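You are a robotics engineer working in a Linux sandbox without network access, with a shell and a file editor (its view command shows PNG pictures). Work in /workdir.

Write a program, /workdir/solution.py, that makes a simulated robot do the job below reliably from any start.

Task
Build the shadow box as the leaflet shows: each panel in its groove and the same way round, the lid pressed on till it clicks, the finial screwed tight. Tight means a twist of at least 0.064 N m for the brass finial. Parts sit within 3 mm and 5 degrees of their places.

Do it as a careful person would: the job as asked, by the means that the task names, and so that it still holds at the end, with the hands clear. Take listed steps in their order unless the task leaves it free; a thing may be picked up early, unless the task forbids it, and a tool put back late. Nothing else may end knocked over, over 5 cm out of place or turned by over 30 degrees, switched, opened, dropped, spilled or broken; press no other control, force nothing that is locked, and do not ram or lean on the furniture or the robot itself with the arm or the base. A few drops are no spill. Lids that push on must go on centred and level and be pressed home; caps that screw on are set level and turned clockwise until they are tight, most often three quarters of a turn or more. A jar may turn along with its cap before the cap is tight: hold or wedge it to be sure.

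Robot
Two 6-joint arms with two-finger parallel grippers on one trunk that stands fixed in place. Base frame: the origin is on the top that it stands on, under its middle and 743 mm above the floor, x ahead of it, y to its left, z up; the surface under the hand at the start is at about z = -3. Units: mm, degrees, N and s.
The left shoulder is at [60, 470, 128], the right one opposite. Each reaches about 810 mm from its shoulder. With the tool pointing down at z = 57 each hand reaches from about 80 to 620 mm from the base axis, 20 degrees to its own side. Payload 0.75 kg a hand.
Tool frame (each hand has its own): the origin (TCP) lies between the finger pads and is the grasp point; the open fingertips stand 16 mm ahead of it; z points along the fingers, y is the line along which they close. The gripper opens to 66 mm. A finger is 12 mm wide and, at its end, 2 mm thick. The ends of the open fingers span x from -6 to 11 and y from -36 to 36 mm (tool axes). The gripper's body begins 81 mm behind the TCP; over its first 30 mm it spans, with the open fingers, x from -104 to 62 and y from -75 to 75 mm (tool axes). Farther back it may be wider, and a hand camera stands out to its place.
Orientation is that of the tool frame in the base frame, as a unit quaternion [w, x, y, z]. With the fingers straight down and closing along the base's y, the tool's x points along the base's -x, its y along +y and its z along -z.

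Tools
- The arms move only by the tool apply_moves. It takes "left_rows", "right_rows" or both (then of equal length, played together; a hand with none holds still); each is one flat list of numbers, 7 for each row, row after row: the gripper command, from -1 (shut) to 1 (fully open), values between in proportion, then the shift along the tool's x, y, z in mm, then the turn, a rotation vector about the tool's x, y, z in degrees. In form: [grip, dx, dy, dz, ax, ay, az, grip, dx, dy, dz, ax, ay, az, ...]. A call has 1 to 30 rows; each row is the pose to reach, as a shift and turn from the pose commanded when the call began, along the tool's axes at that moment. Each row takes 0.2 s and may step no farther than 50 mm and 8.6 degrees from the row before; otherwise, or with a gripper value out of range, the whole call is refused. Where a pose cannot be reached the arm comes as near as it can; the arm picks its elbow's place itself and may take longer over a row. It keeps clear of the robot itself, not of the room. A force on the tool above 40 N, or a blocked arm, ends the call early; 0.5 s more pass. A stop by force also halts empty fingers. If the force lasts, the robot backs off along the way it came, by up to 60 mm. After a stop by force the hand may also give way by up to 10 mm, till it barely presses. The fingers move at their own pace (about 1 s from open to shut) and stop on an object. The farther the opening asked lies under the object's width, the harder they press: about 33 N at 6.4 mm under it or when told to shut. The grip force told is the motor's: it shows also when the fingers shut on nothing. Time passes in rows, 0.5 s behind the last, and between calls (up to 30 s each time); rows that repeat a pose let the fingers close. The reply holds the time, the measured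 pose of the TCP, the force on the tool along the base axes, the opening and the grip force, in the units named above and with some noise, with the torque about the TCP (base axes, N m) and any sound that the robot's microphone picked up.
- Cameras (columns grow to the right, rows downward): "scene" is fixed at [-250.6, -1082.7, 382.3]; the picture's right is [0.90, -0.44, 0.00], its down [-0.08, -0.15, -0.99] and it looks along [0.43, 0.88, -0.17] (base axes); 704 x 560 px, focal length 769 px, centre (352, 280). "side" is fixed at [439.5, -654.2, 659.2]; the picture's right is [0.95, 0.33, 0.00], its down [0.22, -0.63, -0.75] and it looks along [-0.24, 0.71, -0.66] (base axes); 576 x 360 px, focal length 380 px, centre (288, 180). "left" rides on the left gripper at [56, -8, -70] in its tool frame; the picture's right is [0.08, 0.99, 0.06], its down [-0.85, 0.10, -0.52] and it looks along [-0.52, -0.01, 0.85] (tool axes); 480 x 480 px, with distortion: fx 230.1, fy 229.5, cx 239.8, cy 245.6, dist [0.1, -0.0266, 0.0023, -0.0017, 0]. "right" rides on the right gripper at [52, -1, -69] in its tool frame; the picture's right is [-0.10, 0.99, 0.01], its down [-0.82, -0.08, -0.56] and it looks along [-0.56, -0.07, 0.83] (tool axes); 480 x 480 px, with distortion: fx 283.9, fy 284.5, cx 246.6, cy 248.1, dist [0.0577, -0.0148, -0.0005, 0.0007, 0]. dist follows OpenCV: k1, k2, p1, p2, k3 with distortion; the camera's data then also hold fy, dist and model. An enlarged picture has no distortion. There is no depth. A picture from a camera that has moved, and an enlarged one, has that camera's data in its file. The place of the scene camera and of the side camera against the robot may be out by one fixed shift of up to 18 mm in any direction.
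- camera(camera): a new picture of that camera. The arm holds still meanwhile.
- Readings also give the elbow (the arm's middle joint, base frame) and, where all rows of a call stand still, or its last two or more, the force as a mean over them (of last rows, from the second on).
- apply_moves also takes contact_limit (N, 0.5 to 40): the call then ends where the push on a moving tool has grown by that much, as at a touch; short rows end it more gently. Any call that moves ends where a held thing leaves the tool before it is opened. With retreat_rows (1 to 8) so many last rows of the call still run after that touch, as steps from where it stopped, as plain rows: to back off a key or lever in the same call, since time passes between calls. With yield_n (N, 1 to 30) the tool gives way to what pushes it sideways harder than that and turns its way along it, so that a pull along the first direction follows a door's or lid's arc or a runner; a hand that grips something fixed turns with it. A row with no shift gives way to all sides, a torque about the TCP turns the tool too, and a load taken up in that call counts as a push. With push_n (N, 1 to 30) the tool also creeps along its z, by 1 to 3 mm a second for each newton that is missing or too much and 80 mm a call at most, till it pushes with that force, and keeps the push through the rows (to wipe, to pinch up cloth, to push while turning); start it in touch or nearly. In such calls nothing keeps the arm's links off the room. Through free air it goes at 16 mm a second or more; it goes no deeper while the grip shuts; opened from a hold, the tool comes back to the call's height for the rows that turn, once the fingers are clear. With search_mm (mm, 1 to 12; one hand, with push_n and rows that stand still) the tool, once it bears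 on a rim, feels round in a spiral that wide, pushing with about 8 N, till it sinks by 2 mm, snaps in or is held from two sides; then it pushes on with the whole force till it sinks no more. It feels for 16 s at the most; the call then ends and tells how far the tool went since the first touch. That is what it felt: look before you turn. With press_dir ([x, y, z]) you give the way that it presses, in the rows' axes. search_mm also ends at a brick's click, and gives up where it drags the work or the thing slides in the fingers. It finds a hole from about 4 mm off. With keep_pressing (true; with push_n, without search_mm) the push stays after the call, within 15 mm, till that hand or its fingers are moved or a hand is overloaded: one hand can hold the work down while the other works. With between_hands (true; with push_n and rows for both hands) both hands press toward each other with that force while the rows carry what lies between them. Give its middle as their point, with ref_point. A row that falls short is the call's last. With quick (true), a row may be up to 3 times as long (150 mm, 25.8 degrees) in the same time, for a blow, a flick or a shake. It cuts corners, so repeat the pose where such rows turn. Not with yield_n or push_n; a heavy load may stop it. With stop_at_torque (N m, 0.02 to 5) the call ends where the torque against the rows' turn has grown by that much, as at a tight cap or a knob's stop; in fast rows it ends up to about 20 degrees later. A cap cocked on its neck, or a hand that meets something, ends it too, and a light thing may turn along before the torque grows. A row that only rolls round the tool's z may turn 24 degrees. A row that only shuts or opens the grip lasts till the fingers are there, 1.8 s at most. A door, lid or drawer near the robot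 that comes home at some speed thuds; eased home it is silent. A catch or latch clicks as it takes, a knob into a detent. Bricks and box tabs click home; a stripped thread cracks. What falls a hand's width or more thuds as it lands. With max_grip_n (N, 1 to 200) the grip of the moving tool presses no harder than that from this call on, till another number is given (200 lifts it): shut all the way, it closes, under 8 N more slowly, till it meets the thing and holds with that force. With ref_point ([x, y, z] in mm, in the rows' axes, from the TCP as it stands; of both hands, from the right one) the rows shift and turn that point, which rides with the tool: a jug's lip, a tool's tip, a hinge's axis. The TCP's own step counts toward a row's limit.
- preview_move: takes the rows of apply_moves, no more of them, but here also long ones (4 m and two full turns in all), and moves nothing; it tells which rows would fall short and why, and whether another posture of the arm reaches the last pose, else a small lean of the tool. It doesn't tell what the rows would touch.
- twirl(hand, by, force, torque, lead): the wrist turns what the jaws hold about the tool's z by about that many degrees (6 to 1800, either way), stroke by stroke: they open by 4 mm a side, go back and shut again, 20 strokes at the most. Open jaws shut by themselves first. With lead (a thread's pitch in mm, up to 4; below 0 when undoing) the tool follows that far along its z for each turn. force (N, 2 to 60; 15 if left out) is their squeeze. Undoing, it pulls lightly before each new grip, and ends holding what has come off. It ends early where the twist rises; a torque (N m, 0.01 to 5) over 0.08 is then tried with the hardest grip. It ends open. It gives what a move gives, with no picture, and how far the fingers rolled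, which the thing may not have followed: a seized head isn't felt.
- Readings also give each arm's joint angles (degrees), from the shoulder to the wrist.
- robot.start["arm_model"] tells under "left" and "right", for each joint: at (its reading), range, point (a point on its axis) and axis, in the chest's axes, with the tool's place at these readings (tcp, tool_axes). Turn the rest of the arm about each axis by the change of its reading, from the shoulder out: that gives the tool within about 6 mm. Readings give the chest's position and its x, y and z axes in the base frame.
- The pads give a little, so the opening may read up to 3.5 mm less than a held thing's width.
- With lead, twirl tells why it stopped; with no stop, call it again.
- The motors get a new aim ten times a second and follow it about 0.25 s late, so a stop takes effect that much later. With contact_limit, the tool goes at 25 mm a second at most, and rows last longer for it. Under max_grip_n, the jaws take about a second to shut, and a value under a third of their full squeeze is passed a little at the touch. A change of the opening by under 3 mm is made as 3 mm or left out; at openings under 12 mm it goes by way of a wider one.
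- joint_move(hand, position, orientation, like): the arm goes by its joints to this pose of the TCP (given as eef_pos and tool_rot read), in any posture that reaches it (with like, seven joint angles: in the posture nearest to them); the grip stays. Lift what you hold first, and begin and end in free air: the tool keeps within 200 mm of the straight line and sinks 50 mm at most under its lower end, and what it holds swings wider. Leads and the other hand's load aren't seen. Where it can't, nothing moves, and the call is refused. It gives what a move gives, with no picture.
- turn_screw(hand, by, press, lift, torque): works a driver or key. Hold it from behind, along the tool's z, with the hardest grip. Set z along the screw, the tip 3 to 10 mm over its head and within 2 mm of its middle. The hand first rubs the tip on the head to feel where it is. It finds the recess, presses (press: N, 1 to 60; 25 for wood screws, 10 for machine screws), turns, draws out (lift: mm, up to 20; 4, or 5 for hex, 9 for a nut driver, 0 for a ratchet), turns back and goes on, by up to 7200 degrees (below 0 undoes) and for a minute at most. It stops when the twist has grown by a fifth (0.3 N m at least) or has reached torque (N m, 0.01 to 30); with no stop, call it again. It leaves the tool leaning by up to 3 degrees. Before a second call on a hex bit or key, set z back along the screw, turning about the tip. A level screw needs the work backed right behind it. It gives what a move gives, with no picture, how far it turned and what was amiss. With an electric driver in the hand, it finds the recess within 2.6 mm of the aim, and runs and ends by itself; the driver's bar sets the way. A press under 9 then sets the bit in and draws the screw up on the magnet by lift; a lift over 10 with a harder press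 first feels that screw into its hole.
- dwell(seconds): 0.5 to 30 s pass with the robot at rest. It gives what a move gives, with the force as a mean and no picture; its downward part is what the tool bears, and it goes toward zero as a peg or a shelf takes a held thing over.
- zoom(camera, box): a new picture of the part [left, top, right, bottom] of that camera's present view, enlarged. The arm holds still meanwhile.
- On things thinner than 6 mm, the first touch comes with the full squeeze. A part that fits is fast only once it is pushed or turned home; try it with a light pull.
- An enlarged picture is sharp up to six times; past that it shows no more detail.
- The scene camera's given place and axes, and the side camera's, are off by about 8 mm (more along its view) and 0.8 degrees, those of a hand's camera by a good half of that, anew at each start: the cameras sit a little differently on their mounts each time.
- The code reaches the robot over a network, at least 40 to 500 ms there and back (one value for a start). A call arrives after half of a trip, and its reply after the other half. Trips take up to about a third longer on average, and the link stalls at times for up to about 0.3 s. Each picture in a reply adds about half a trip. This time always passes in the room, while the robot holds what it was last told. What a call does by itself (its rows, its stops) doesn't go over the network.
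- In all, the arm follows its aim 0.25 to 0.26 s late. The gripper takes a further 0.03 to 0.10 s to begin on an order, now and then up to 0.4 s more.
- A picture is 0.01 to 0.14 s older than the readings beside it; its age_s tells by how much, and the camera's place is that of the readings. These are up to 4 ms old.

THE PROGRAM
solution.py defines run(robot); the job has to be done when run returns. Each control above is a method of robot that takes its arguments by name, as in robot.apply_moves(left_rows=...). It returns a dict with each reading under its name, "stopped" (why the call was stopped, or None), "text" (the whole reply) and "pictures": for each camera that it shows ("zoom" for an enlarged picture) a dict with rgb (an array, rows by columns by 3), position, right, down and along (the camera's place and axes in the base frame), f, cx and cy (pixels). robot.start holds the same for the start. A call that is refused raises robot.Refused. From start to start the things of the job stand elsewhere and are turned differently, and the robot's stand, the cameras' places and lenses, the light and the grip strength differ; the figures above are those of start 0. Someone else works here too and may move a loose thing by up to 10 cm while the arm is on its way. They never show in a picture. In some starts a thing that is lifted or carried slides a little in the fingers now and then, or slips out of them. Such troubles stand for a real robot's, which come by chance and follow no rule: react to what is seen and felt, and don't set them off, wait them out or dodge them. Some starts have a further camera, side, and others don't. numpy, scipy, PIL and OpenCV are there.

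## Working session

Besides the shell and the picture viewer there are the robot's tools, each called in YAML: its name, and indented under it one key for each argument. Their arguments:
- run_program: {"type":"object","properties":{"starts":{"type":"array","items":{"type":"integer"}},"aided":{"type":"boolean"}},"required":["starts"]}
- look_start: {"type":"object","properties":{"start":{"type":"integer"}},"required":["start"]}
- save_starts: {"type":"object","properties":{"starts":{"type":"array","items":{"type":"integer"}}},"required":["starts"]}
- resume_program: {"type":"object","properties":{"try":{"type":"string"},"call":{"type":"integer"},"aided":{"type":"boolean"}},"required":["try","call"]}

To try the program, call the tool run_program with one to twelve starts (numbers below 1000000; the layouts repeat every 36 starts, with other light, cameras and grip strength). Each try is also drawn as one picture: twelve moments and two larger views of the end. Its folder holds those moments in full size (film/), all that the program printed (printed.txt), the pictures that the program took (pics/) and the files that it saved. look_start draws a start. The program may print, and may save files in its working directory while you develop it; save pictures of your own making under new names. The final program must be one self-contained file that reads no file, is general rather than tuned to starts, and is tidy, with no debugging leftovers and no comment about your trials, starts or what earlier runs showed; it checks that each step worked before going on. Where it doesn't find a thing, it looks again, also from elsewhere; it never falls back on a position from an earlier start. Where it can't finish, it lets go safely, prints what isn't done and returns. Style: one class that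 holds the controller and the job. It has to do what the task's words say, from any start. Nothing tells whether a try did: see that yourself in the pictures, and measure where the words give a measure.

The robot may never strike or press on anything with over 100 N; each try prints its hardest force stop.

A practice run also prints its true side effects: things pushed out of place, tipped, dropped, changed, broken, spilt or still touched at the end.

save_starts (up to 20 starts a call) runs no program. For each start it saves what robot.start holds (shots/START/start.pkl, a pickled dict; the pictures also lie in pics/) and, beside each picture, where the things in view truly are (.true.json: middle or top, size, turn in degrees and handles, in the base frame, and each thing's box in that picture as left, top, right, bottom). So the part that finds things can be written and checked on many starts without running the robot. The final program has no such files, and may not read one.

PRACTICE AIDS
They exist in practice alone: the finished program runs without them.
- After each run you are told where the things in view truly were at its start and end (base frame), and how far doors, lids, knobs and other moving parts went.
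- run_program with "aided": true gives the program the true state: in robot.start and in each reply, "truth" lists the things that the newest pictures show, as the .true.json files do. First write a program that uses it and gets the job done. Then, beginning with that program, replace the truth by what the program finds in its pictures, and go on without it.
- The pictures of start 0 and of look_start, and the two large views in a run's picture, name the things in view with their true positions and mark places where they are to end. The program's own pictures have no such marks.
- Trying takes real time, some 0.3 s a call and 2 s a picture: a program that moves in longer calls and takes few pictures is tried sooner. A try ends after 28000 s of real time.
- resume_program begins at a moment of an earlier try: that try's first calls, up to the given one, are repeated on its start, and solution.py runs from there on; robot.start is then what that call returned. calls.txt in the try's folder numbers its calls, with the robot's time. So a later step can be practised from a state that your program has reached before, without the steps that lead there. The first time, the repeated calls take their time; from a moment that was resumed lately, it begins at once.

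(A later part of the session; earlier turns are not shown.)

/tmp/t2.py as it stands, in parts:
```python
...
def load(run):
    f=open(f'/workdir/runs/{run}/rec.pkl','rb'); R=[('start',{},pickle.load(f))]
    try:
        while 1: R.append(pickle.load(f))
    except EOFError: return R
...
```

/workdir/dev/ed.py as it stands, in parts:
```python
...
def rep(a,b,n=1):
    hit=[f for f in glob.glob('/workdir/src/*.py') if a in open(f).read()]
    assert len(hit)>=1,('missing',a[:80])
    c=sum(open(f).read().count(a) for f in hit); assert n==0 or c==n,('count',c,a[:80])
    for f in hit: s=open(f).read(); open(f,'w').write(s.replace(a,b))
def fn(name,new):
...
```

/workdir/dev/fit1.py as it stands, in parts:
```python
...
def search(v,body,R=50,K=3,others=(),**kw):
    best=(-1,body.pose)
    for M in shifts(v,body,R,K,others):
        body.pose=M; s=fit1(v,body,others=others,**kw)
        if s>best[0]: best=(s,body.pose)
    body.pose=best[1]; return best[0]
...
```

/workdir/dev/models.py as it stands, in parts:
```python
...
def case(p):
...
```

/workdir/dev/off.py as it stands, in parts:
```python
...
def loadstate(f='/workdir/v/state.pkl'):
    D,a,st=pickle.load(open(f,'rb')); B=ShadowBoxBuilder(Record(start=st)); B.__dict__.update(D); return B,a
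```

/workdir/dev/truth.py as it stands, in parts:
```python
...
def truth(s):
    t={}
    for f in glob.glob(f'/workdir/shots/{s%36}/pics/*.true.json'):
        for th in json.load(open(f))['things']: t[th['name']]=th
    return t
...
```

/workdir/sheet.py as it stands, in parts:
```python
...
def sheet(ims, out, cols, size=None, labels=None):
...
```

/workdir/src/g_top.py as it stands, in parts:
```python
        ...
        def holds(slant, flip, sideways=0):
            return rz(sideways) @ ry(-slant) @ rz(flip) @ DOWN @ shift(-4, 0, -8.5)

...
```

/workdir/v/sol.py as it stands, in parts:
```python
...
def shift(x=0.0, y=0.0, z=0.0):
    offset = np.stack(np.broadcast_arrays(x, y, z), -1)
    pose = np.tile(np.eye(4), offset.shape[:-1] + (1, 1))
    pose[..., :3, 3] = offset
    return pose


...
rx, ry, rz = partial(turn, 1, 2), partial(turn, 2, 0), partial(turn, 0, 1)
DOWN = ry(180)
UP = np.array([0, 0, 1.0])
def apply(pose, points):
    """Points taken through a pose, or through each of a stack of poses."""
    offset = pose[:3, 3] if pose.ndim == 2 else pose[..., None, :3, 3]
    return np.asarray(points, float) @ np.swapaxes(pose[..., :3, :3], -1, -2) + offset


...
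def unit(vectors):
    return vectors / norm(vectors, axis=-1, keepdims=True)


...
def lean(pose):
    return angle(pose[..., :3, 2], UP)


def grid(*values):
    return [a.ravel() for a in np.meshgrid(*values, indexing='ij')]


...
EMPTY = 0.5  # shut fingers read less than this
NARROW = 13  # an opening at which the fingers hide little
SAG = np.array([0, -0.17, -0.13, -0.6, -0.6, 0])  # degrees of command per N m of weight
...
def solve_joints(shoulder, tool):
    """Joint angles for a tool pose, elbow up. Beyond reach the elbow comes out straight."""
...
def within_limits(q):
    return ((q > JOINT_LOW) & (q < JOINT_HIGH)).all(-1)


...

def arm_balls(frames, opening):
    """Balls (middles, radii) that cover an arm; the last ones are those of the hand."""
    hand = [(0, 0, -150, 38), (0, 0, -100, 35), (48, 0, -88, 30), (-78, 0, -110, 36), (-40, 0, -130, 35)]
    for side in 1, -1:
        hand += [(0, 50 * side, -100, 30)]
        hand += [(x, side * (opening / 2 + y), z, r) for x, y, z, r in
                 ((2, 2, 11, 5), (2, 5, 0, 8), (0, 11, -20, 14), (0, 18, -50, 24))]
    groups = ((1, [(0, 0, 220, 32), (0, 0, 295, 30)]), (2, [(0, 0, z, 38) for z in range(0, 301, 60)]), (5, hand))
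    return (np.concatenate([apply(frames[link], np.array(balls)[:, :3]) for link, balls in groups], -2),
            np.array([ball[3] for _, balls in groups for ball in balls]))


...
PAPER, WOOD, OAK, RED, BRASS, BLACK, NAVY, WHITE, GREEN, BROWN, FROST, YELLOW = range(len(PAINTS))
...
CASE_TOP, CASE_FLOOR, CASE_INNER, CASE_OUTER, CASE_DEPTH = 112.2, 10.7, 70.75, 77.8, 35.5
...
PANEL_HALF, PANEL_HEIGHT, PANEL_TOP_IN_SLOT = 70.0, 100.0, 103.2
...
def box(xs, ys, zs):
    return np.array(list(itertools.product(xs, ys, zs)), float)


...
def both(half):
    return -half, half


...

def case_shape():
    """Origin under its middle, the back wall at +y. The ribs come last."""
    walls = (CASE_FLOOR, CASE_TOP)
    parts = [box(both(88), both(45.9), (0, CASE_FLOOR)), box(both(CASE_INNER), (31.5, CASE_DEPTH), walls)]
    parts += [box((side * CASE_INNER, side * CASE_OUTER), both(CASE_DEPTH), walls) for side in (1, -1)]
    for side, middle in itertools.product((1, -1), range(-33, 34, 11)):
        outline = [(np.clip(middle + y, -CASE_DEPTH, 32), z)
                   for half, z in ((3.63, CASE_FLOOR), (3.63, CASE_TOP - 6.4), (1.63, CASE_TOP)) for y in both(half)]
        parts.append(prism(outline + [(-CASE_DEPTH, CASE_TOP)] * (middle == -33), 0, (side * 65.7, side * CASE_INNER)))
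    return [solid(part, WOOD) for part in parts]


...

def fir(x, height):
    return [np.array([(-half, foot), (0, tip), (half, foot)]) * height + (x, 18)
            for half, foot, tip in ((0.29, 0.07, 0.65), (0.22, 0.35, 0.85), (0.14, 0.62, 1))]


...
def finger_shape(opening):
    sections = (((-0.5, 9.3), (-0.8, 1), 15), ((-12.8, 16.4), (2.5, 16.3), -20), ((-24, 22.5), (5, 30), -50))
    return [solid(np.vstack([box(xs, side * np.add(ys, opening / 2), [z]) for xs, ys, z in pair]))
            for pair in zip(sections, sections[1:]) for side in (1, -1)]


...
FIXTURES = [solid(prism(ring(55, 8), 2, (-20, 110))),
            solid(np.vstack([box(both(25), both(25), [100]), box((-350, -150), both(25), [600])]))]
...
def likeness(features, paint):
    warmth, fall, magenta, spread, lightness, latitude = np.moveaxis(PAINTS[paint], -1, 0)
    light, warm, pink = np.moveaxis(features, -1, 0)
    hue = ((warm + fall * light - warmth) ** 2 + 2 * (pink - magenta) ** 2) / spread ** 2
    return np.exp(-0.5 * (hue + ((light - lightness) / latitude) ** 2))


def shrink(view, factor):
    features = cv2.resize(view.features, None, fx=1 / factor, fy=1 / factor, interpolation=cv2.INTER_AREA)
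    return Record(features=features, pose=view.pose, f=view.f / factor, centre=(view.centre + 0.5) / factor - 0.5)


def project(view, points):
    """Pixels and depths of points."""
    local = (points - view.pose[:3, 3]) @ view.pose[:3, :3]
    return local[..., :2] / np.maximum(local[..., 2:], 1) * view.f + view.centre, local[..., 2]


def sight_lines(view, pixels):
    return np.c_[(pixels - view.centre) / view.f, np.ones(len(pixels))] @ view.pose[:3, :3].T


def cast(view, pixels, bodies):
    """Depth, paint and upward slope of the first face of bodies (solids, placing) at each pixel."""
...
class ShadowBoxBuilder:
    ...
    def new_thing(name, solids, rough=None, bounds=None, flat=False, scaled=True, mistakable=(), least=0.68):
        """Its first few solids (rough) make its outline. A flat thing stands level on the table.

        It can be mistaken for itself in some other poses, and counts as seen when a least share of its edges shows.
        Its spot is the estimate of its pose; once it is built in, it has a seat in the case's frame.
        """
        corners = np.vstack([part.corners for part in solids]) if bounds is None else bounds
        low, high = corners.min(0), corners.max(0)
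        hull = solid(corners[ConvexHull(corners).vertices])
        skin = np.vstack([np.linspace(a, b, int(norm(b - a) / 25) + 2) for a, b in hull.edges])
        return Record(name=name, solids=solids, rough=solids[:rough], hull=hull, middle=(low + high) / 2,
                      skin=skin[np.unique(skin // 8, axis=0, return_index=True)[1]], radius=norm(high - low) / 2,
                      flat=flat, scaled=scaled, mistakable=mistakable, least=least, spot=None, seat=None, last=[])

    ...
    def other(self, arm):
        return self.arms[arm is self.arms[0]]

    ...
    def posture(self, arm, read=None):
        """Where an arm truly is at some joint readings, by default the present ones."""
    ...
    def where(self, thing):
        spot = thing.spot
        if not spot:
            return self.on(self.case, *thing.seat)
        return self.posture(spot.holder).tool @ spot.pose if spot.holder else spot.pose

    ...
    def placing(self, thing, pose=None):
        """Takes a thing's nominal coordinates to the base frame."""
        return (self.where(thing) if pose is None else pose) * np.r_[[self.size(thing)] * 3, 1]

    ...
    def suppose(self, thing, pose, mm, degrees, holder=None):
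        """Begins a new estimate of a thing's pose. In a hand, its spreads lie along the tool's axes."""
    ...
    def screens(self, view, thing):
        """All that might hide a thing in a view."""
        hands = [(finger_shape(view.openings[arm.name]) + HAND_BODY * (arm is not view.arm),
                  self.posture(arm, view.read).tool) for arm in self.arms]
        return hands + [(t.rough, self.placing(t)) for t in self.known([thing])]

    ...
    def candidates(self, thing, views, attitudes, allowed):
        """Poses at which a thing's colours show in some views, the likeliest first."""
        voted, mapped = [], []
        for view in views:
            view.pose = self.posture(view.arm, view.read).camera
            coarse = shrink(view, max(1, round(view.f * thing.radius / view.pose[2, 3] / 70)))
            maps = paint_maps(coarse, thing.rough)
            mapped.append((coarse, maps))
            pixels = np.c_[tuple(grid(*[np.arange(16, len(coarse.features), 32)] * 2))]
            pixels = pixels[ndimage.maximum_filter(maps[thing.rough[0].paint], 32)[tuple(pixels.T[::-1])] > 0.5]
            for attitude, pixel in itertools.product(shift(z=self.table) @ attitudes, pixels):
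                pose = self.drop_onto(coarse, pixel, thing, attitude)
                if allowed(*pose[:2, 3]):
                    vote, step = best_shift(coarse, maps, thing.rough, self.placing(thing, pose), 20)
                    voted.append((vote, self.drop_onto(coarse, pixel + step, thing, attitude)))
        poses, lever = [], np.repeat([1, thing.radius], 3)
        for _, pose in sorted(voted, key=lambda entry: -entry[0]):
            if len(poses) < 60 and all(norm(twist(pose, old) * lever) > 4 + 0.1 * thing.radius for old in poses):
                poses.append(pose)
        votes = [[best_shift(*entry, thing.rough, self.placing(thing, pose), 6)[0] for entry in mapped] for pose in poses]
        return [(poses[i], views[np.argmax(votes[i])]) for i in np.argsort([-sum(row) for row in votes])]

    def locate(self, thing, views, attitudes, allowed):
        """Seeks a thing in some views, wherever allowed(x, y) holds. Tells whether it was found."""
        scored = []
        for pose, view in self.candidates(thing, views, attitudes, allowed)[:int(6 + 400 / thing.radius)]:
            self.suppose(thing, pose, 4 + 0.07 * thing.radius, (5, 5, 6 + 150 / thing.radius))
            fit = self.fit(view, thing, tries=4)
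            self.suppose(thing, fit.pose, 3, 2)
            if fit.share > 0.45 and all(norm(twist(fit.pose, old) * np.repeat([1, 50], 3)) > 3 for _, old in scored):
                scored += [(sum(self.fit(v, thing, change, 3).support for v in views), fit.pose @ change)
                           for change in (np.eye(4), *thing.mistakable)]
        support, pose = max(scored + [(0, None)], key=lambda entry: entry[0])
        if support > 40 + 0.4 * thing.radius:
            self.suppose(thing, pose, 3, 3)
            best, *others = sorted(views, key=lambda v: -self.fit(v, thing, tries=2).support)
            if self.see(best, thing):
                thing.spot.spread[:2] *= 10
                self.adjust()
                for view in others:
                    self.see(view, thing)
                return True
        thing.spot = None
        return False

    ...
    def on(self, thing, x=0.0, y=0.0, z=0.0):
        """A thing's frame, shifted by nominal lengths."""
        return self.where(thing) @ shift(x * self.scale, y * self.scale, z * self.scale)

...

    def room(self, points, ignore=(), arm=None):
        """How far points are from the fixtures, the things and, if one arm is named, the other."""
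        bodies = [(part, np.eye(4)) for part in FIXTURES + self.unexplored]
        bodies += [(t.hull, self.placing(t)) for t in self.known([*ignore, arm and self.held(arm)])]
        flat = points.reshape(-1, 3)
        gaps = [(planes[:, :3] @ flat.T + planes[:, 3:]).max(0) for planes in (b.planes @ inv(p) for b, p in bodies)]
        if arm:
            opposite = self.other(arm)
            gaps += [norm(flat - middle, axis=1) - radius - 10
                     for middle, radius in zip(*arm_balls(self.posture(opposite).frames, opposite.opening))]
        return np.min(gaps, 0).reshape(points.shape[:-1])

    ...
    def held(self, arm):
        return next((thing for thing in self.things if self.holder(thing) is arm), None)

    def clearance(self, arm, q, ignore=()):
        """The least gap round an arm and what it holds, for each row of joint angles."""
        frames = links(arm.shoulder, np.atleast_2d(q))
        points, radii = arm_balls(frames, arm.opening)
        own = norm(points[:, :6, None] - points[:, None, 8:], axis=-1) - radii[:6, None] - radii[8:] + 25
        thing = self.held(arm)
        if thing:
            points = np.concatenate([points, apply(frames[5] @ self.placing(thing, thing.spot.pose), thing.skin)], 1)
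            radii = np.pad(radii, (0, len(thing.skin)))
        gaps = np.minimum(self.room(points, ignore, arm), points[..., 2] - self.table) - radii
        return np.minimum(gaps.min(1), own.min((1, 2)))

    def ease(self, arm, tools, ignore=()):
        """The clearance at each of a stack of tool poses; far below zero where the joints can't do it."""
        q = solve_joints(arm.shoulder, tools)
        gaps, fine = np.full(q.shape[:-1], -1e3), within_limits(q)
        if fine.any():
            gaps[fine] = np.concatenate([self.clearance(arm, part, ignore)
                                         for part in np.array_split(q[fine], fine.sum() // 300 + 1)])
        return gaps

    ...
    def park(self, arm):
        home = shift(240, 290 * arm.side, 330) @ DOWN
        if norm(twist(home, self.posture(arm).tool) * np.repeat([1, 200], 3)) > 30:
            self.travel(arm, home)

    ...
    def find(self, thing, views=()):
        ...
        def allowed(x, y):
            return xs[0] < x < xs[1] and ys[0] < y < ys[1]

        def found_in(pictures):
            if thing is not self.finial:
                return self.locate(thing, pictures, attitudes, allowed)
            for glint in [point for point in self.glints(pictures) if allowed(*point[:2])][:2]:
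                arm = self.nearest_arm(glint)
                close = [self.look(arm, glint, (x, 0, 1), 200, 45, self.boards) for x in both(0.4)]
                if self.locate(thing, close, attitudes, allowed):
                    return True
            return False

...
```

View /workdir/v/a.png

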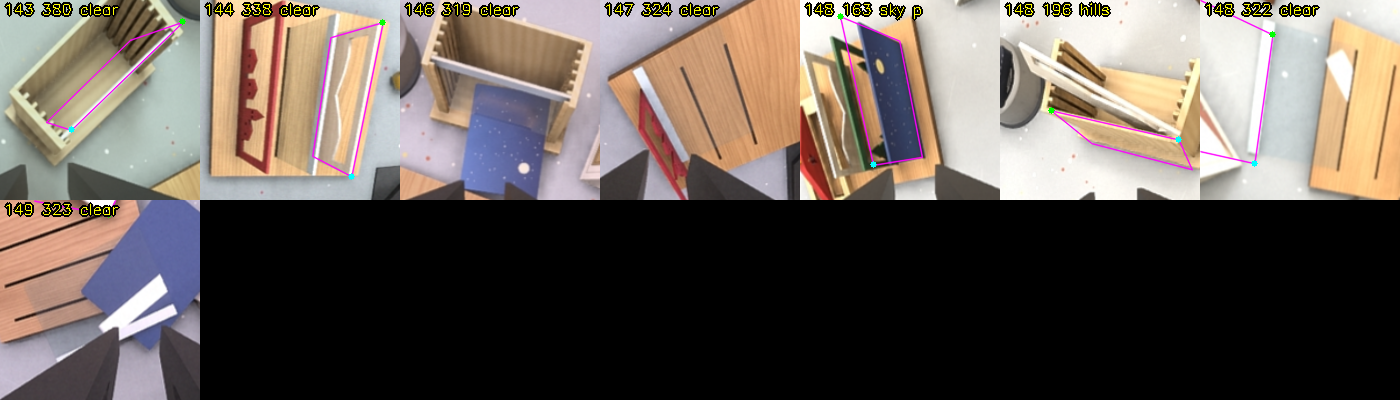

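```bash
cd /workdir; cat > v/l.py <<'E'
from off import *
for f in sorted(glob.glob('/workdir/runs/040_*/drop*.pkl')):
    B,(p,V,at)=loadstate(f); t=B.truth[p.name]
    print(f[-15:-12],f[-7:-4],p.name[:5],np.round(t['centre']).astype(int),int(t['tilt']),np.round(np.array(t['foot_top_z'])-B.table).astype(int),end=' | ' )
    if p.name[0]=='c': print()
E
./py v/l.py; cat dev/x.py | head -40; cat dev/pic.py; cat dev/ed.py; cat lg
```

```text
140 166 sky p [234 124   1] 82 [-2 15] | 140 198 hills [347 344  10] 90 [14 17] | 140 228 villa [ 420 -182   53] 22 [ 11 105] | 140 275 stag  [398 355  47] 1 [  2 101] | 140 319 clear [127 -91   2] 85 [-2 16] | 
142 160 sky p [ 278 -131   10] 95 [-2 19] | 142 193 hills [247 250  59] 6 [  2 113] | 142 227 villa [307  71  12] 87 [-2 23] | 142 277 stag  [ 202 -271   53] 4 [  2 101] | 142 312 clear [342 242  17] 90 [14 17] | 
143 223 sky p [ 195 -279   49] 4 [ 2 97] | 143 255 hills [ 137 -257   56] 28 [13 98] | 143 287 villa [233 236  49] 3 [ 2 97] | 143 335 stag  [323 212  49] 4 [ 2 97] | 143 380 clear [205  26  58] 0 [ 11 106] | 
144 164 sky p [ 402 -266   48] 0 [ 2 98] | 144 197 hills [279 270  48] 1 [ 2 98] | 144 228 villa [371 262  48] 4 [ 2 98] | 144 273 fores [181   4 119] 38 [ 43 199] | 144 306 stag  [ 326 -275   48] 0 [ 2 98] | 144 338 clear [322 268  48] 4 [ 2 98] | 
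145 184 sky p [374  18   0] 90 [1 3] | 145 216 hills [299  46  40] 36 [ 3 80] | 145 249 villa [ 301 -273   49] 2 [ 4 97] | 145 281 fores [229 -69   9] 83 [ 1 22] | 145 313 stag  [276  92  10] 84 [ 0 23] | 146 159 sky p [201 -39  49] 35 [  0 107] | 146 190 hills [194 301  45] 4 [ 3 97] | 146 222 villa [ 233 -225   51] 7 [  3 109] | 146 259 fores [123 259  53] 24 [ 14 101] | 146 319 clear [169 -33  57] 0 [ 15 109] | 
147 175 sky p [186 -32  63] 0 [ 11 117] | 147 206 hills [ 335 -186   62] 23 [ 14 113] | 147 239 villa [334 306  53] 4 [  1 107] | 147 291 stag  [197  14 132] 41 [ 44 221] | 147 324 clear [280 274  15] 90 [14 17] | 
148 163 sky p [ 304 -278   49] 4 [ 2 96] | 148 196 hills [209 -15 119] 34 [ 43 195] | 148 231 villa [195 266  54] 6 [  2 107] | 148 291 stag  [287  37  56] 90 [ -2 113] | 148 322 clear [302 183  10] 103 [-2 22] | 
149 160 sky p [ 390 -198   21] 82 [14 31] | 149 192 hills [ 234 -141   28] 70 [-3 63] | 149 224 villa [325 322  51] 4 [  2 105] | 149 256 fores [356  44  -3] 90 [-3  1] | 149 289 stag  [227  39  47] 15 [ -3 102] | 149 323 clear [ 356 -265   17] 90 [17 20] | 

# ======== dev: lets panels fall at random moments
DROPS={}
_send=ShadowBoxBuilder.send
def dropping(s,arm,poses,**o):
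    t=s.held(arm)
    if t is None or t.name not in DROPS or arm.opening: return _send(s,arm,poses,**o)
    k=DROPS[t.name]
    if k>=len(poses):
        DROPS[t.name]-=len(poses); return _send(s,arm,poses,**o)
    del DROPS[t.name]
    batch=poses[np.minimum(np.arange(k+2),len(poses)-1)]; 
    if len(batch)>28: _send(s,arm,batch[:-20]); batch=batch[-20:]
    steps=inv(arm.command)@batch; g=np.full(len(batch),-1.); g[-2:]=-.7
    rows=np.c_[g,steps[:,:3,3],Rotation.from_matrix(steps[:,:3,:3]).as_rotvec(degrees=True)]
    s.robot.apply_moves(**{arm.name+'_rows':rows.ravel().tolist()}); arm.command=batch[-1]
    s.readings=s.robot.apply_moves(**{arm.name+'_rows':[-1.,0,0,0,0,0,0]*2}); s.at_rest=False
    q=solve_joints(arm.shoulder,arm.command); arm.aim=2*q-s.order(arm,q); arm.trim=np.eye(4)
    s.dbg('DROP',t.name,s.middle(t),s.readings[arm.name+'_opening'])
    if s.readings[arm.name+'_opening']>.5: raise RuntimeError('dev: caught again')
    raise RuntimeError('dev drop')
def plan_drops(robot):
    g=np.random.default_rng(int(abs(sum(robot.start['left_wrist_force'])*1000+robot.start['left_eef_pos'][0]*10)))
    for n in PANELS: DROPS[n]=int(g.integers(6,13) if g.random()<.4 else g.integers(13,42))
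Dev.send=dropping
def run(robot):
    s=Dev(Rec(robot)); s.log=open('log.txt','w'); s.truth={}; plan_drops(robot)
    if not (s.achieve('a',s.calibrate,None) and s.achieve('b',s.find_parts,None) and s.achieve('c',s.place_case,s.case)): return
    for p,g in zip(s.panels,GROOVES):
        try:
            try: s.fit_panel(p,g); continue
            except RuntimeError as e:
                if 'dev drop' not in str(e): s.clear_hands(); continue
            at=s.middle(p); s.clear_hands(); p.spot=None; place=np.r_[at[:2],30]; arm=s.nearest_arm(place); s.grip(arm,NARROW)
            a0=s.random.uniform(0,90)
            V=[s.look(arm,place,(rz(a0+a)@rx(24))[:3,2],370,past=s.things) for a in (0,90,180,270)]
            t=s.truth[p.name]; print(p.name[:5],at.round(),np.round(np.array(t['centre'])-[at[0],at[1],s.table]),t['tilt'])
            for v in V: v.features=v.features.astype(np.float16)
            pickle.dump(({k:v for k,v in s.__dict__.items() if k not in('robot','log','survey','lastfit','out')},(p,V,at),s.robot.start),open(f'drop{s.robot.n}.pkl','wb'))
        except RuntimeError as e: print(e)
"pic.py out cols size RUN:call ..."
import sys; from rec import *; from sheet import sheet
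ims=[];L={}
for a in sys.argv[4:]:
    r,cs=a.split(':')
    if r not in L: L[r]=load(r)[1]
    for c in cs.split(','):
        o=L[r][int(c)-1][2]; ims.append((r[-3:]+':'+c,cv2.imdecode(o['pictures']['zoom']['rgb'],1)[:,:,::-1]))
sheet([i for _,i in ims],sys.argv[1],int(sys.argv[2]),(int(sys.argv[3]),)*2,[l for l,_ in ims])
import glob,re
def rep(a,b,n=1):
    hit=[f for f in glob.glob('/workdir/src/*.py') if a in open(f).read()]
    assert len(hit)>=1,('missing',a[:80])
    c=sum(open(f).read().count(a) for f in hit); assert n==0 or c==n,('count',c,a[:80])
    for f in hit: s=open(f).read(); open(f,'w').write(s.replace(a,b))
def fn(name,new):
    "replace a def (top level or method) by new text"
    for f in sorted(glob.glob('/workdir/src/[a-y]*.py')):
        s=open(f).read(); m=re.search(r'^( {0,4})def '+name+r'\(.*\n(?:(?:\1 .*)?\n)*',s,re.M)
        if m:
            old=m.group(0); tail=old[len(old.rstrip('\n')):]
            open(f,'w').write(s.replace(old,new.strip('\n')+tail if new else '')); return
    raise Exception('missing '+name)
#!/bin/bash
# lg RUN FROMPATTERN [lines]
for r in /workdir/runs/$1*; do echo == $(basename $r); sed -n "/$2/,\$p" $r/log.txt | tr -s ' ' | sed 's/ cpu.*//; s/ t[0-9]*\]/]/; s/\[ /[/g; s/ \]/]/g; s/-0\. /0 /g; s/\. / /g; s/misfit/m/' | grep -Ev "${4:-^$}" | cut -c1-170 | head -${3:-60}; done
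```

```bash
cd /workdir && mv src/h_run.py src/i_run.py && mv src/g_top.py src/h_top.py && cat > src/g_fallen.py <<'E'
    # ------------------------------------------------------------------------------------ a panel that has fallen

    def tumbled(self, panel, views):
        """Poses in any attitude that put a panel's rim on its paint in all views, the likeliest first."""
        paint = panel.solids[0].paint
        probes = panel_rim(5)[:10 if paint == FROST else None] * self.scale
        middle, probes = probes.mean(0), probes - probes.mean(0)
        alike, seeds = [], []
        for view in views:
            view.pose = self.posture(view.arm, view.read).camera
            view = shrink(view, 2)
            pixels = np.argwhere(np.ones(view.features.shape[:2]))[:, ::-1]
            known = cast(view, pixels, self.screens(view, panel))[1].reshape(len(view.features), -1)
            weight = likeness(view.features, paint) * ~np.isin(known, (BLACK, PAPER, WHITE, FROST, paint))
            weight *= 1 - np.exp(-0.5 * norm(view.features / [0.2, 0.07, 0.05], axis=2) ** 2)
            weight *= np.clip(view.features[..., 0] / 0.3, paint != FROST, 1)
            alike.append((view, weight.astype(np.float32)))
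            lines = sight_lines(view, self.random.choice(pixels, 8000, p=(weight + 0.01).ravel() / (weight + 0.01).sum()))
            drop = self.table + 150 * self.random.random((len(lines), 1)) ** 1.5 - view.pose[2, 3]
            seeds.append(view.pose[:3, 3] + lines * drop / np.minimum(lines[:, 2:], -0.3))

        def scatter(poses, mm, radians):
            steps = shift(*self.random.normal(0, mm, (3, len(poses))))
            steps[:, :3, :3] = Rotation.from_rotvec(self.random.normal(0, radians, (len(poses), 3))).as_matrix()
            return poses @ steps

        def score(poses):
            points = apply(poses, probes)
            hits = [cv2.remap(ridges, project(view, points)[0].astype(np.float32), None, cv2.INTER_LINEAR)
                    for (view, _), ridges in zip(alike, maps)]
            return np.tanh(10 * np.array(hits)).mean((0, 2)) - np.maximum(self.table - 3 - points[..., 2].min(1), 0) / 100

        poses = scatter(shift(*np.vstack(seeds).T), 0, 9)
        poses = poses @ shift(*self.random.choice(probes, len(poses)).T)
        for blur, keep in (14, 1000), (9, 400), (5, 200), (3, 100):
            maps = [np.subtract(*[cv2.GaussianBlur(weight, (0, 0), mm * view.f / view.pose[2, 3]) for mm in (blur, 2.5 * blur)])
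                    for view, weight in alike]
            poses = poses[np.argsort(-score(poses))[:keep]]
            for mm in np.linspace(0.7, 0.2, 5) * blur:
                trials = np.concatenate([poses, scatter(np.tile(poses, (20, 1, 1)), mm, mm / 55)])
                poses = trials[score(trials).reshape(-1, keep).argmax(0) * keep + np.arange(keep)]
        distinct = []
        for pose in poses[np.argsort(-score(poses))]:
            if all(norm(apply(pose, probes)[:, None] - apply(old, probes), axis=2).min(1).max() > 12 for old in distinct):
                distinct.append(pose)
        return distinct @ shift(*-middle)

    def locate_panel(self, panel, views):
        """Seeks a panel in some views, in any attitude. Tells whether it was found."""
        return self.locate(panel, views, [
            (pose @ turned, min(views, key=lambda v: -abs(unit(v.pose[:3, 3] - pose[:3, 3]) @ (pose @ turned)[:3, 1])))
            for pose in self.tumbled(panel, views)[:4] for turned in self.lookalikes(panel)])

    def lookalikes(self, panel):
        """The turns that leave what shows of a panel's rim in its place."""
        turns = rx(np.arange(0, 180, 30)) if panel is self.panels[-1] else np.array([np.eye(4), rx(180), ry(180), rz(180)])
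        middle = shift(z=-self.scale * (5.5 if panel is self.panels[-1] else 50))
        return middle @ turns @ inv(middle)

E
./py - <<'E'
from ed import *
rep('''    return Record(features=features, pose=view.pose, f=view.f / factor, centre=(view.centre + 0.5) / factor - 0.5)''',
'''    return Record(**{**vars(view), 'features': features, 'f': view.f / factor, 'centre': (view.centre + 0.5) / factor - 0.5})''')
rep('''def fir(x, height):''','''def panel_rim(inset):
    """Points all round a panel, some way in from its edges; those of the top edge come first."""
    corners = box(both(PANEL_HALF - inset), [0], (-inset, inset - PANEL_HEIGHT))[[0, 2, 3, 1, 0]]
    return np.linspace(corners[:-1], corners[1:], 21, axis=1)[:, 1::2].reshape(-1, 3)


def fir(x, height):''')
rep('''        return [(poses[i], views[np.argmax(votes[i])]) for i in np.argsort([-sum(row) for row in votes])]''',
'''        best = np.argsort([-sum(row) for row in votes])[:int(6 + 400 / thing.radius)]
        return [(poses[i], views[np.argmax(votes[i])]) for i in best]''')
rep('''    def locate(self, thing, views, attitudes, allowed):
        """Seeks a thing in some views, wherever allowed(x, y) holds. Tells whether it was found."""
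        scored = []
        for pose, view in self.candidates(thing, views, attitudes, allowed)[:int(6 + 400 / thing.radius)]:''',
'''    def locate(self, thing, views, candidates):
        """Seeks a thing in some views, beginning from candidates (a pose and a view). Tells whether it was found."""
        scored = []
        for pose, view in candidates:''')
rep('''        """Poses at which a thing's colours show in some views, the likeliest first."""''','''        """The likeliest poses at which a thing's colours show in some views, wherever allowed(x, y) holds."""''')
rep('self.locate(thing, pictures, attitudes, allowed)','self.locate(thing, pictures, self.candidates(thing, pictures, attitudes, allowed))')
rep('self.locate(thing, close, attitudes, allowed)','self.locate(thing, close, self.candidates(thing, close, attitudes, allowed))')
E
cat > v/f.py <<'E'
from off import *
cv2.setNumThreads(1)
def data():
    for f in sorted(glob.glob('/workdir/runs/040_*/drop*.pkl')):
        if len(sys.argv)>1 and not any(a in f[-15:-12]+'_'+f[-7:-4] for a in sys.argv[1:]): continue
        B,(p,V,at)=loadstate(f)
        for v in V: v.features=v.features.astype(np.float32)
        yield f[-15:-12]+'_'+f[-7:-4]+' '+p.name[:5],B,p,V,at,np.array(B.truth[p.name]['centre'])
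def crop(B,p,V,c,pose):
    best=max(V,key=lambda v:cast(v,project(v,c+np.random.default_rng(0).normal(size=(99,3))*30)[0],B.screens(v,p)[:1])[0].mean()-50*max(0,np.abs(project(v,c)[0]-240).max()-180))
    u=project(best,c)[0]; r=best.f*.33; im=cv2.getRectSubPix(best.rgb[:,:,::-1].copy(),(int(2*r),)*2,tuple(u)); k=200/len(im); im=cv2.resize(im,(200,200))
    if pose is None: return im
    q=((project(best,apply(B.placing(p,pose),box(both(70),[0],(0,-100))[[0,2,3,1]]))[0]-u)*k+99.5)
    cv2.polylines(im,[(q*8).astype(np.int32)],True,(255,0,255),1,cv2.LINE_AA,3); cv2.circle(im,tuple(q[0].astype(int).tolist()),3,(0,255,0),-1);cv2.circle(im,tuple(q[1].astype(int).tolist()),3,(255,255,0),-1)
    return im
if __name__=='__main__':
    ims=[];L=[];found={}
    for name,B,p,V,at,c in data():
        for q in B.panels:
            if (name[:3],q.name) in found: B.suppose(q,found[name[:3],q.name],1,1)
        t=time.time(); ok=B.locate_panel(p,V); P=B.where(p) if ok else None
        d=norm(B.middle(p)-c) if ok else 999
        if d<6: found[name[:3],p.name]=P
        if d>4 or abs(lean(P)-B.truth[p.name]['tilt'])>4:
            print(name,f'{time.time()-t:.1f}s',round(d),ok and lean(P).round(),B.truth[p.name]['tilt'],flush=True)
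            ims.append(crop(B,p,V,c,P)); L.append(name)
    sheet(ims,'v/a.png',7,(200,200),L); pickle.dump(found,open('v/found.pkl','wb'))
E
time ./py v/f.py
```

```text
140_166 sky p 4.3s 5 82.0 82
140_198 hills 3.5s 7 90.0 90
140_228 villa 4.7s 7 22.0 22
140_275 stag  5.6s 8 1.0 1
140_319 clear 3.5s 85 73.0 85
142_312 clear 2.3s 85 83.0 90
143_223 sky p 5.3s 5 4.0 4
143_335 stag  5.6s 4 3.0 4
143_380 clear 4.9s 6 4.0 0
144_338 clear 0.6s 999 False 4
147_175 sky p 4.1s 8 11.0 0
147_206 hills 4.3s 5 24.0 23
147_239 villa 4.6s 5 4.0 4
147_291 stag  5.7s 5 41.0 41
147_324 clear 2.4s 999 False 90
148_322 clear 3.8s 11 119.0 103
149_323 clear 1.3s 999 False 90
real	3m13.147s
user	3m8.511s
sys	0m4.249s
```

```bash
cd /workdir && cat > v/g.py <<'E'
from f import *
ims=[];L=[]
for name,B,p,V,at,c in data():
    if 'clear' not in name or name[:3] not in ('144','147','149','146'): continue
    for v in V:
        v.pose=B.posture(v.arm,v.read).camera
        ims.append(crop(B,p,[v],c,None)); L.append(name)
sheet(ims,'v/a.png',8,(190,190),L)
E
./py v/g.py
```

```text
(no output)
```

View /workdir/v/a.png

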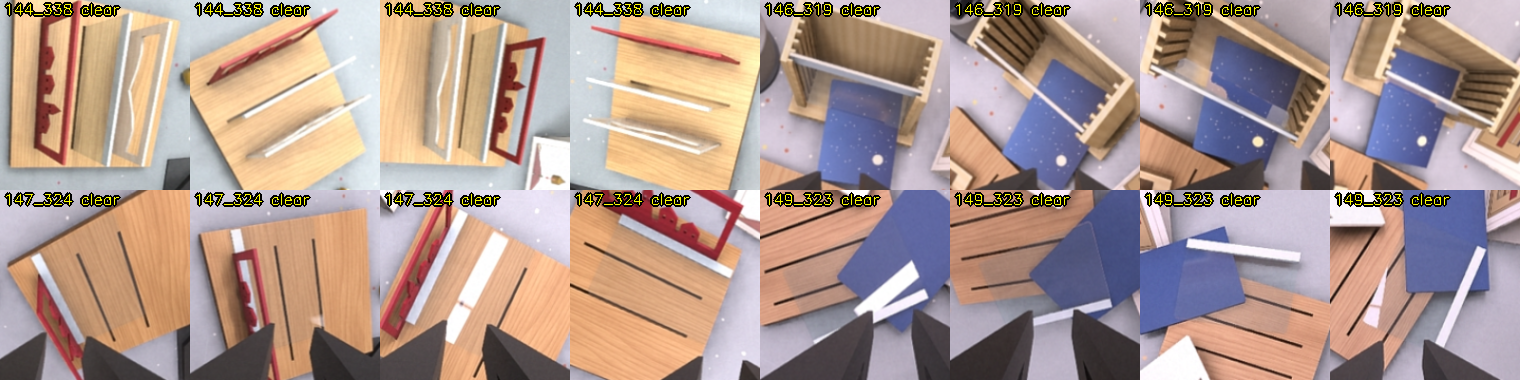

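```bash
cd /workdir && ./py - <<'E'
from ed import *
rep('''            weight = likeness(view.features, paint) * ~np.isin(known, (BLACK, PAPER, WHITE, FROST, paint))
            weight *= 1 - np.exp(-0.5 * norm(view.features / [0.2, 0.07, 0.05], axis=2) ** 2)
            weight *= np.clip(view.features[..., 0] / 0.3, paint != FROST, 1)
''','''            striking = 1 - np.exp(-0.5 * norm(view.features / [0.2, 0.07, 0.05], axis=2) ** 2)
            striking *= np.clip(view.features[..., 0] / 0.3, paint != FROST, 1)
            weight = likeness(view.features, paint) * np.where(known < 0, striking, ~np.isin(known, (BLACK, PAPER, WHITE, FROST, paint)))
''')
fn('locate_panel','''
    def locate_panel(self, panel, views):
        """Seeks a panel in some views, in any attitude. Tells whether it was found."""
        found = self.locate(panel, views, [
            (pose @ turned, min(views, key=lambda v: -abs(unit(v.pose[:3, 3] - pose[:3, 3]) @ (pose @ turned)[:3, 1])))
            for pose in self.tumbled(panel, views)[:4] for turned in self.lookalikes(panel)])
        if found and panel is self.panels[-1]:
            self.rest_pane(panel, views)
        return found

    def rest_pane(self, pane, views):
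        """Only the pane's band shows well. The rest hangs from it, or rests on something to one side, which it darkens."""
        pose = self.on(pane, z=-5.5)
        turns = np.degrees(np.arctan2(pose[2, 1], -pose[2, 2])) + np.arange(0, 360, 0.5)
        poses = pose @ rx(turns) @ shift(z=5.5 * self.scale)
        x, z = grid(np.linspace(-64, 64, 9), np.linspace(-30, -100, 25))
        points = apply(self.placing(pane, poses), np.c_[x, 0 * x, z])
        touches = (self.gaps(points, pane) < -0.015 * z).any(1) | (np.arange(720) == 360)
        touches[:6] = touches[-6:] = False
        rests = [i for i in (360, *np.flatnonzero(touches)[[0, -1]]) if points[i, :, 2].min() > self.table - 2]

        def shade(i):
            inner, outer = [np.hstack([
                cv2.remap(v.features, project(v, apply(self.placing(pane, poses[[i]]), panel_rim(inset)[10:]))[0].astype(np.float32), None, cv2.INTER_LINEAR)
                for v in views]) for inset in (3, -3)]
            return np.tanh((outer - inner) @ [10, 10, 0]).mean()
        
        print([(i, shade(i).round(2), lean(poses[i]).round()) for i in rests], lean(pose).round())
        self.suppose(pane, poses[max(rests, key=shade)], 2, 2)

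    def gaps(self, points, thing):
        """How far points are from the table and all but one thing, the inside of the case counting as free."""
        walls = [(apply(inv(self.placing(self.case)), points.reshape(-1, 3)) @ part.planes[:, :3].T + part.planes[:, 3]).max(1)
                 for part in self.case.solids]
        return np.min([self.room(points, [thing, self.case]), np.min(walls, 0).reshape(points.shape[:-1]), points[..., 2] - self.table], 0)
''')
E
sed -i 's/if d<6: found/if d<9: found/; s/ims=\[\];L=\[\];found={}/ims=[];L=[];found=pickle.load(open("v\/found.pkl","rb"))/; s/if (name\[:3\],q.name) in found: B/if (name[:3],q.name) in found and not q.spot and q is not p: B/; s/a in f\[-15:-12\]+._.+f\[-7:-4\] for a in sys.argv\[1:\]): continue/a in f[-15:-12]+"_"+f[-7:-4] or a=="clear" and f==sorted(glob.glob(f[:-7]+"*"))[-1] for a in sys.argv[1:]): continue/' v/f.py; ./py v/f.py clear
```

```text
[(np.int64(191), np.float64(0.25), np.float64(85.0)), (np.int64(696), np.float64(0.23), np.float64(168.0))] 122.0
[(np.int64(112), np.float64(-0.08), np.float64(124.0)), (np.int64(537), np.float64(0.44), np.float64(89.0))] 77.0
142_312 clear 2.7s 4 89.0 90
[(360, np.float64(-0.14), np.float64(0.0)), (np.int64(152), np.float64(-0.08), np.float64(104.0)), (np.int64(402), np.float64(0.07), np.float64(21.0))] 159.0
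143_380 clear 5.0s 14 21.0 0
[(360, np.float64(0.19), np.float64(0.0)), (np.int64(166), np.float64(-0.18), np.float64(97.0)), (np.int64(560), np.float64(-0.25), np.float64(100.0))] 7.0
[(360, np.float64(0.09), np.float64(1.0)), (np.int64(253), np.float64(0.14), np.float64(54.0)), (np.int64(558), np.float64(0.36), np.float64(99.0))] 178.0
146_319 clear 2.1s 61 99.0 0
[(np.int64(16), np.float64(-0.13), np.float64(172.0)), (np.int64(540), np.float64(0.02), np.float64(90.0))] 99.0
147_324 clear 1.7s 5 90.0 90
148_322 clear 1.1s 999 False 103
149_323 clear 3.3s 999 False 90
```

```bash
cd /workdir && ./py - <<'E'
from ed import *
fn('arm_balls','''
def arm_balls(frames, opening, tips=True):
    """Balls (middles, radii) that cover an arm, with or without its fingertips. Those of the hand come last."""
    hand = [(0, 0, -150, 38), (0, 0, -100, 35), (48, 0, -88, 30), (-78, 0, -110, 36), (-40, 0, -130, 35)]
    for side in 1, -1:
        hand += [(0, 50 * side, -100, 30)]
        hand += [(x, side * (opening / 2 + y), z, r) for x, y, z, r in
                 [(0, 18, -50, 24)] + [(0, 11, -20, 14), (2, 5, 0, 8), (2, 2, 11, 5)] * tips]
    groups = ((1, [(0, 0, 220, 32), (0, 0, 295, 30)]), (2, [(0, 0, z, 38) for z in range(0, 301, 60)]), (5, hand))
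    return (np.concatenate([apply(frames[link], np.array(balls)[:, :3]) for link, balls in groups], -2),
            np.array([ball[3] for _, balls in groups for ball in balls]))
''')
rep('def clearance(self, arm, q, ignore=()):','def clearance(self, arm, q, ignore=(), tips=True):')
rep('points, radii = arm_balls(frames, arm.opening)','points, radii = arm_balls(frames, arm.opening, tips)')
rep('def ease(self, arm, tools, ignore=()):','def ease(self, arm, tools, ignore=(), tips=True):')
rep('self.clearance(arm, part, ignore)','self.clearance(arm, part, ignore, tips)')
rep('''def case_shape():''','''def wire(solids, step):
    """Points on the edges of solids, about a step apart."""
    points = np.vstack([np.linspace(a, b, int(norm(b - a) / step) + 2) for part in solids for a, b in part.edges])
    return points[np.unique(points // (step / 3), axis=0, return_index=True)[1]]


def distances(points, bodies):
    """How far points lie outside all of some bodies (solid, placing)."""
    flat = points.reshape(-1, 3).T
    gaps = [(planes[:, :3] @ flat + planes[:, 3:]).max(0) for planes in (b.planes @ inv(p) for b, p in bodies)]
    return np.min(gaps, 0).reshape(points.shape[:-1])


def case_shape():''')
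rep('''        skin = np.vstack([np.linspace(a, b, int(norm(b - a) / 25) + 2) for a, b in hull.edges])
''','')
rep('skin=skin[np.unique(skin // 8, axis=0, return_index=True)[1]]','skin=wire([hull], 25)')
fn('room','''
    def room(self, points, ignore=(), arm=None):
        """How far points are from the fixtures, the things and, if one arm is named, the other."""
        bodies = [(part, np.eye(4)) for part in FIXTURES + self.unexplored]
        gaps = distances(points, bodies + [(t.hull, self.placing(t)) for t in self.known([*ignore, arm and self.held(arm)])])
        if arm:
            opposite = self.other(arm)
            for middle, radius in zip(*arm_balls(self.posture(opposite).frames, opposite.opening)):
                gaps = np.minimum(gaps, norm(points - middle, axis=-1) - radius - 10)
        return gaps
''')
fn('gaps','''
    def gaps(self, points, panel):
        """How far points are from the table and all but one panel. The inside of the case counts as free."""
        return np.min([distances(points, itertools.product(self.case.solids, [self.placing(self.case)])),
                       self.room(points, [panel, self.case]), points[..., 2] - self.table], 0)

    def holds(self, along, tilt, slant=0, depth=10, opening=24):
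        """Ways to hold a panel by each of its edges, with the tool's poses in the panel's frame.

        The tool tilts in the panel's plane and slants out of it. At a moderate slant one finger scoops the edge up;
        at a right angle the fingers pinch a bar of the frame.
        """
        edge, along, tilt, slant, depth, opening, flip = grid(range(4), along, tilt, slant, depth, opening, (0, 180))
        pinch, (across, out) = np.abs(slant) == 90, self.scale * np.array([(70, 50), (50, 70)])[edge % 2].T
        rim = shift(z=-50 * self.scale) @ ry(90 * edge) @ shift(along * across, 0, out - 5 * pinch)
        tool = shift(z=np.where(pinch, 2, -depth)) @ ry(tilt) @ rz(flip) @ DOWN @ shift(*-FINGERTIP)
        scoop = slant * ~pinch
        return Record(first=rim @ rx(slant) @ shift(y=np.sign(scoop) * (3 - opening / 2)) @ tool,
                      last=rim @ rx(slant - scoop) @ shift(z=-3.5 * pinch) @ tool, hinge=rim @ shift(z=-2 * out),
                      opening=opening, pinch=pinch, scoop=scoop,
                      cost=np.abs(scoop) / 2 + np.abs(tilt) * (0.2 + pinch) + 8 * np.abs(along) + 15 * pinch
                      + 2 * (10 - depth) + (24 - opening) / 3)

    def fit_to_insert(self, arm, grasps):
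        """Whether holding a panel so lets an arm put it into the case."""
        x, _, z = np.moveaxis((grasps @ shift(*FINGERTIP))[..., :3, 3], -1, 0)
        over = self.on(self.case, z=CASE_TOP + PANEL_HEIGHT + 20) @ grasps
        return (np.abs(x) < 25) & (np.abs(z + 9) < 4) & (lean(grasps @ DOWN) < 18) & within_limits(solve_joints(arm.shoulder, over))

    def hold_costs(self, arm, panel, poses, holds):
        """How awkward each hold is at each of a stack of poses of a panel. Those that can't be done cost over 200."""
        tools = poses[:, None] @ holds.first
        raised = shift(z=125) @ tools
        body = np.min([self.ease(arm, t, [panel], False) for t in (tools, tools @ shift(z=-80), raised)], 0)
        body[(holds.scoop * poses[:, None, 2, 1] > -5) & (holds.scoop != 0)] = -1e3
        tips = np.zeros(body.shape)
        for opening in set(holds.opening):
            chosen = (body > 0) & (holds.opening == opening)
            fingers = wire(finger_shape(opening), 6)
            swept = np.vstack([fingers, fingers - 12 * UP, wire(finger_shape(opening / 3)[:2], 6)])
            tips[chosen] = self.gaps(apply(tools[chosen], swept), panel).min(1)
            own = holds.pinch & (holds.opening == opening)
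            tips[:, own] = np.minimum(tips[:, own], distances(apply(holds.last[own], fingers), [
                (part, self.placing(panel, np.eye(4))) for part in (panel.solids if len(panel.solids) > 2 else [panel.hull])]).min(1) * 3 - 5)
        return (holds.cost + 2 * np.maximum(15 - body, 0) + 200 * (body <= 0) + 6 * np.maximum(4 - tips, 0) ** 2
                + np.abs(solve_joints(arm.shoulder, tools)[..., [3, 5]]).sum(-1) / 60 + 20 * ~self.fit_to_insert(arm, holds.last))

    def take_fallen(self, panel):
        """Lifts a panel by the best hold that the things round it allow."""
        for arm in self.arms:
            self.park(arm)
        holds = self.holds((0, -0.3, 0.3, -0.6, 0.6, -0.85, 0.85), (0, -12, 12, -30, 30, -55, 55), (0, -22, 22, -45, 45, -90, 90), (6, 10), (10, 24))
        costs = np.vstack([self.hold_costs(arm, panel, self.where(panel)[None], holds) for arm in self.arms])
        number, best = np.unravel_index(costs.argmin(), costs.shape)
        arm, hold = self.arms[number], Record(**{key: values[best] for key, values in vars(holds).items()})
        return arm, hold, costs.min()
''')
rep('''NARROW = 13''','''FINGERTIP = np.array([4.4, 0, 15])  # between the ends of the fingers, in the tool's frame
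NARROW = 13''')
E
cat > v/g.py <<'E'
from f import *
found=pickle.load(open("v/found.pkl","rb"))
for name,B,p,V,at,c in data():
    if (name[:3],p.name) not in found: continue
    B.readings=dict(B.readings)
    for a in B.arms:
        B.readings[a.name+'_eef_pos']=[240,290*a.side,330]; B.readings[a.name+'_tool_rot']=[0,0,1,0]
    B.park=lambda a:0
    B.suppose(p,found[name[:3],p.name],1,1); t=time.time()
    arm,h,cost=B.take_fallen(p)
    print(name,B.truth[p.name]['tilt'],f'{time.time()-t:.0f}s',arm.name[0],round(cost),'tip',apply(h.last,FINGERTIP)[::2].round(),'lean',lean(h.last@DOWN).round(),'pinch'*int(h.pinch),h.scoop or '',h.opening)
E
./py v/g.py
```

```text
140_166 sky p 82 1s l 63 tip [-63.  -7.] lean 90.0  -45 24
140_319 clear 85 1s r 80 tip [-63.  -7.] lean 90.0  45 24
142_160 sky p 95 0s r 75 tip [  0. -93.] lean 168.0  -45 24
142_193 hills 6 1s l 1 tip [  0. -10.] lean 0.0   24
142_227 villa 87 0s l 50 tip [ 59. -64.] lean 90.0  45 24
142_277 stag  4 1s r 0 tip [  0. -10.] lean 0.0   24
142_312 clear 90 1s l 82 tip [-21.  -6.] lean 30.0  -45 24
143_223 sky p 4 0s r 0 tip [  0. -10.] lean 0.0   24
143_255 hills 28 1s l 49 tip [ 56. -47.] lean 60.0  -45 24
143_287 villa 3 1s l 1 tip [  0. -10.] lean 0.0   24
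143_335 stag  4 1s l 1 tip [  0. -10.] lean 0.0   24
143_380 clear 0 0s l 1 tip [  0. -10.] lean 0.0   24
144_164 sky p 0 0s r 1 tip [  0. -10.] lean 0.0   24
144_197 hills 1 1s l 1 tip [  0. -10.] lean 0.0   24
144_228 villa 4 0s l 1 tip [  0. -10.] lean 0.0   24
144_273 fores 38 1s l 28 tip [ 57. -48.] lean 60.0   24
144_306 stag  0 1s r 1 tip [  0. -10.] lean 0.0   24
144_338 clear 4 0s l 1 tip [  0. -10.] lean 0.0   24
145_184 sky p 90 0s l 393 tip [ 55. -10.] lean 30.0  45 24
145_216 hills 36 1s l 33 tip [-55. -46.] lean 35.0   24
145_249 villa 2 1s r 1 tip [  0. -10.] lean 0.0   24
145_281 fores 83 0s r 55 tip [ 60. -19.] lean 102.0 pinch  24
145_313 stag  84 1s l 36 tip [ 60. -46.] lean 90.0 pinch  24
146_159 sky p 35 1s r 22 tip [ 20. -10.] lean 12.0  22 24
146_190 hills 4 0s l 3 tip [  0. -10.] lean 12.0   24
146_222 villa 7 1s r 1 tip [  0. -10.] lean 0.0   24
146_259 fores 24 1s r 40 tip [ 56. -47.] lean 60.0  -22 24
146_319 clear 0 0s r 1 tip [  0. -10.] lean 0.0   24
147_206 hills 23 1s r 42 tip [-64. -69.] lean 60.0  -22 24
147_239 villa 4 0s l 1 tip [  0. -10.] lean 0.0   24
147_291 stag  41 1s r 2 tip [  0. -10.] lean 0.0   24
147_324 clear 90 1s l 352 tip [  0. -10.] lean 0.0  -45 24
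148_163 sky p 4 0s r 1 tip [  0. -10.] lean 0.0   24
148_196 hills 34 1s l 28 tip [ 55. -47.] lean 60.0   24
148_231 villa 6 1s l 1 tip [  0. -10.] lean 0.0   24
148_291 stag  90 1s l 23 tip [ 55. -61.] lean 90.0   24
149_160 sky p 82 0s r 44 tip [-62. -51.] lean 90.0  -45 24
149_192 hills 70 1s r 43 tip [-43.  -5.] lean 90.0 pinch  24
149_224 villa 4 0s l 1 tip [  0. -10.] lean 0.0   24
149_256 fores 90 0s r 114 tip [22. -5.] lean 90.0 pinch  24
149_289 stag  15 1s l 13 tip [  0. -10.] lean 0.0  22 24
```

```bash
cd /workdir && cat > v/h.py <<'E'
import glob,re,collections,numpy as np
D=collections.defaultdict(list)
for f in glob.glob('/workdir/runs/0[34][09]_*/log.txt'):
    on=False;seen=collections.defaultdict(list)
    for l in open(f):
        if '> find_panels' in l: on=True
        if on and ('> find finial' in l): break
        m=re.search(r'(see|MISS) \d+ . (\w+) pane\w* ([\d.]+) (\d+)',l)
        if on and m: seen[m[2]].append(float(m[3]))
    for k,v in seen.items(): D[k].append(sorted(v[:2]))
for k,v in D.items(): v=np.array(v); print(k,np.sort(v[:,0])[:8],np.sort(v[:,1])[:5],len(v))
E
./py v/h.py
```

```text
sky [0.16 0.8  0.89 0.94 0.96 0.97 0.97 0.97] [0.18 0.95 0.98 0.99 0.99] 30
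hills [0.72 0.85 0.89 0.9  0.91 0.93 0.94 0.95] [0.87 0.94 0.96 0.96 0.96] 30
village [0.76 0.77 0.8  0.8  0.81 0.82 0.82 0.82] [0.83 0.83 0.84 0.87 0.89] 30
forest [0.8  0.84 0.86 0.86 0.87 0.87 0.87 0.88] [0.84 0.89 0.9  0.91 0.91] 30
stag [0.63 0.65 0.69 0.69 0.7  0.7  0.71 0.71] [0.71 0.75 0.75 0.77 0.78] 30
clear [0.32 0.65 0.71 0.75 0.79 0.81 0.82 0.84] [0.65 0.86 0.91 0.99 0.99] 30
```

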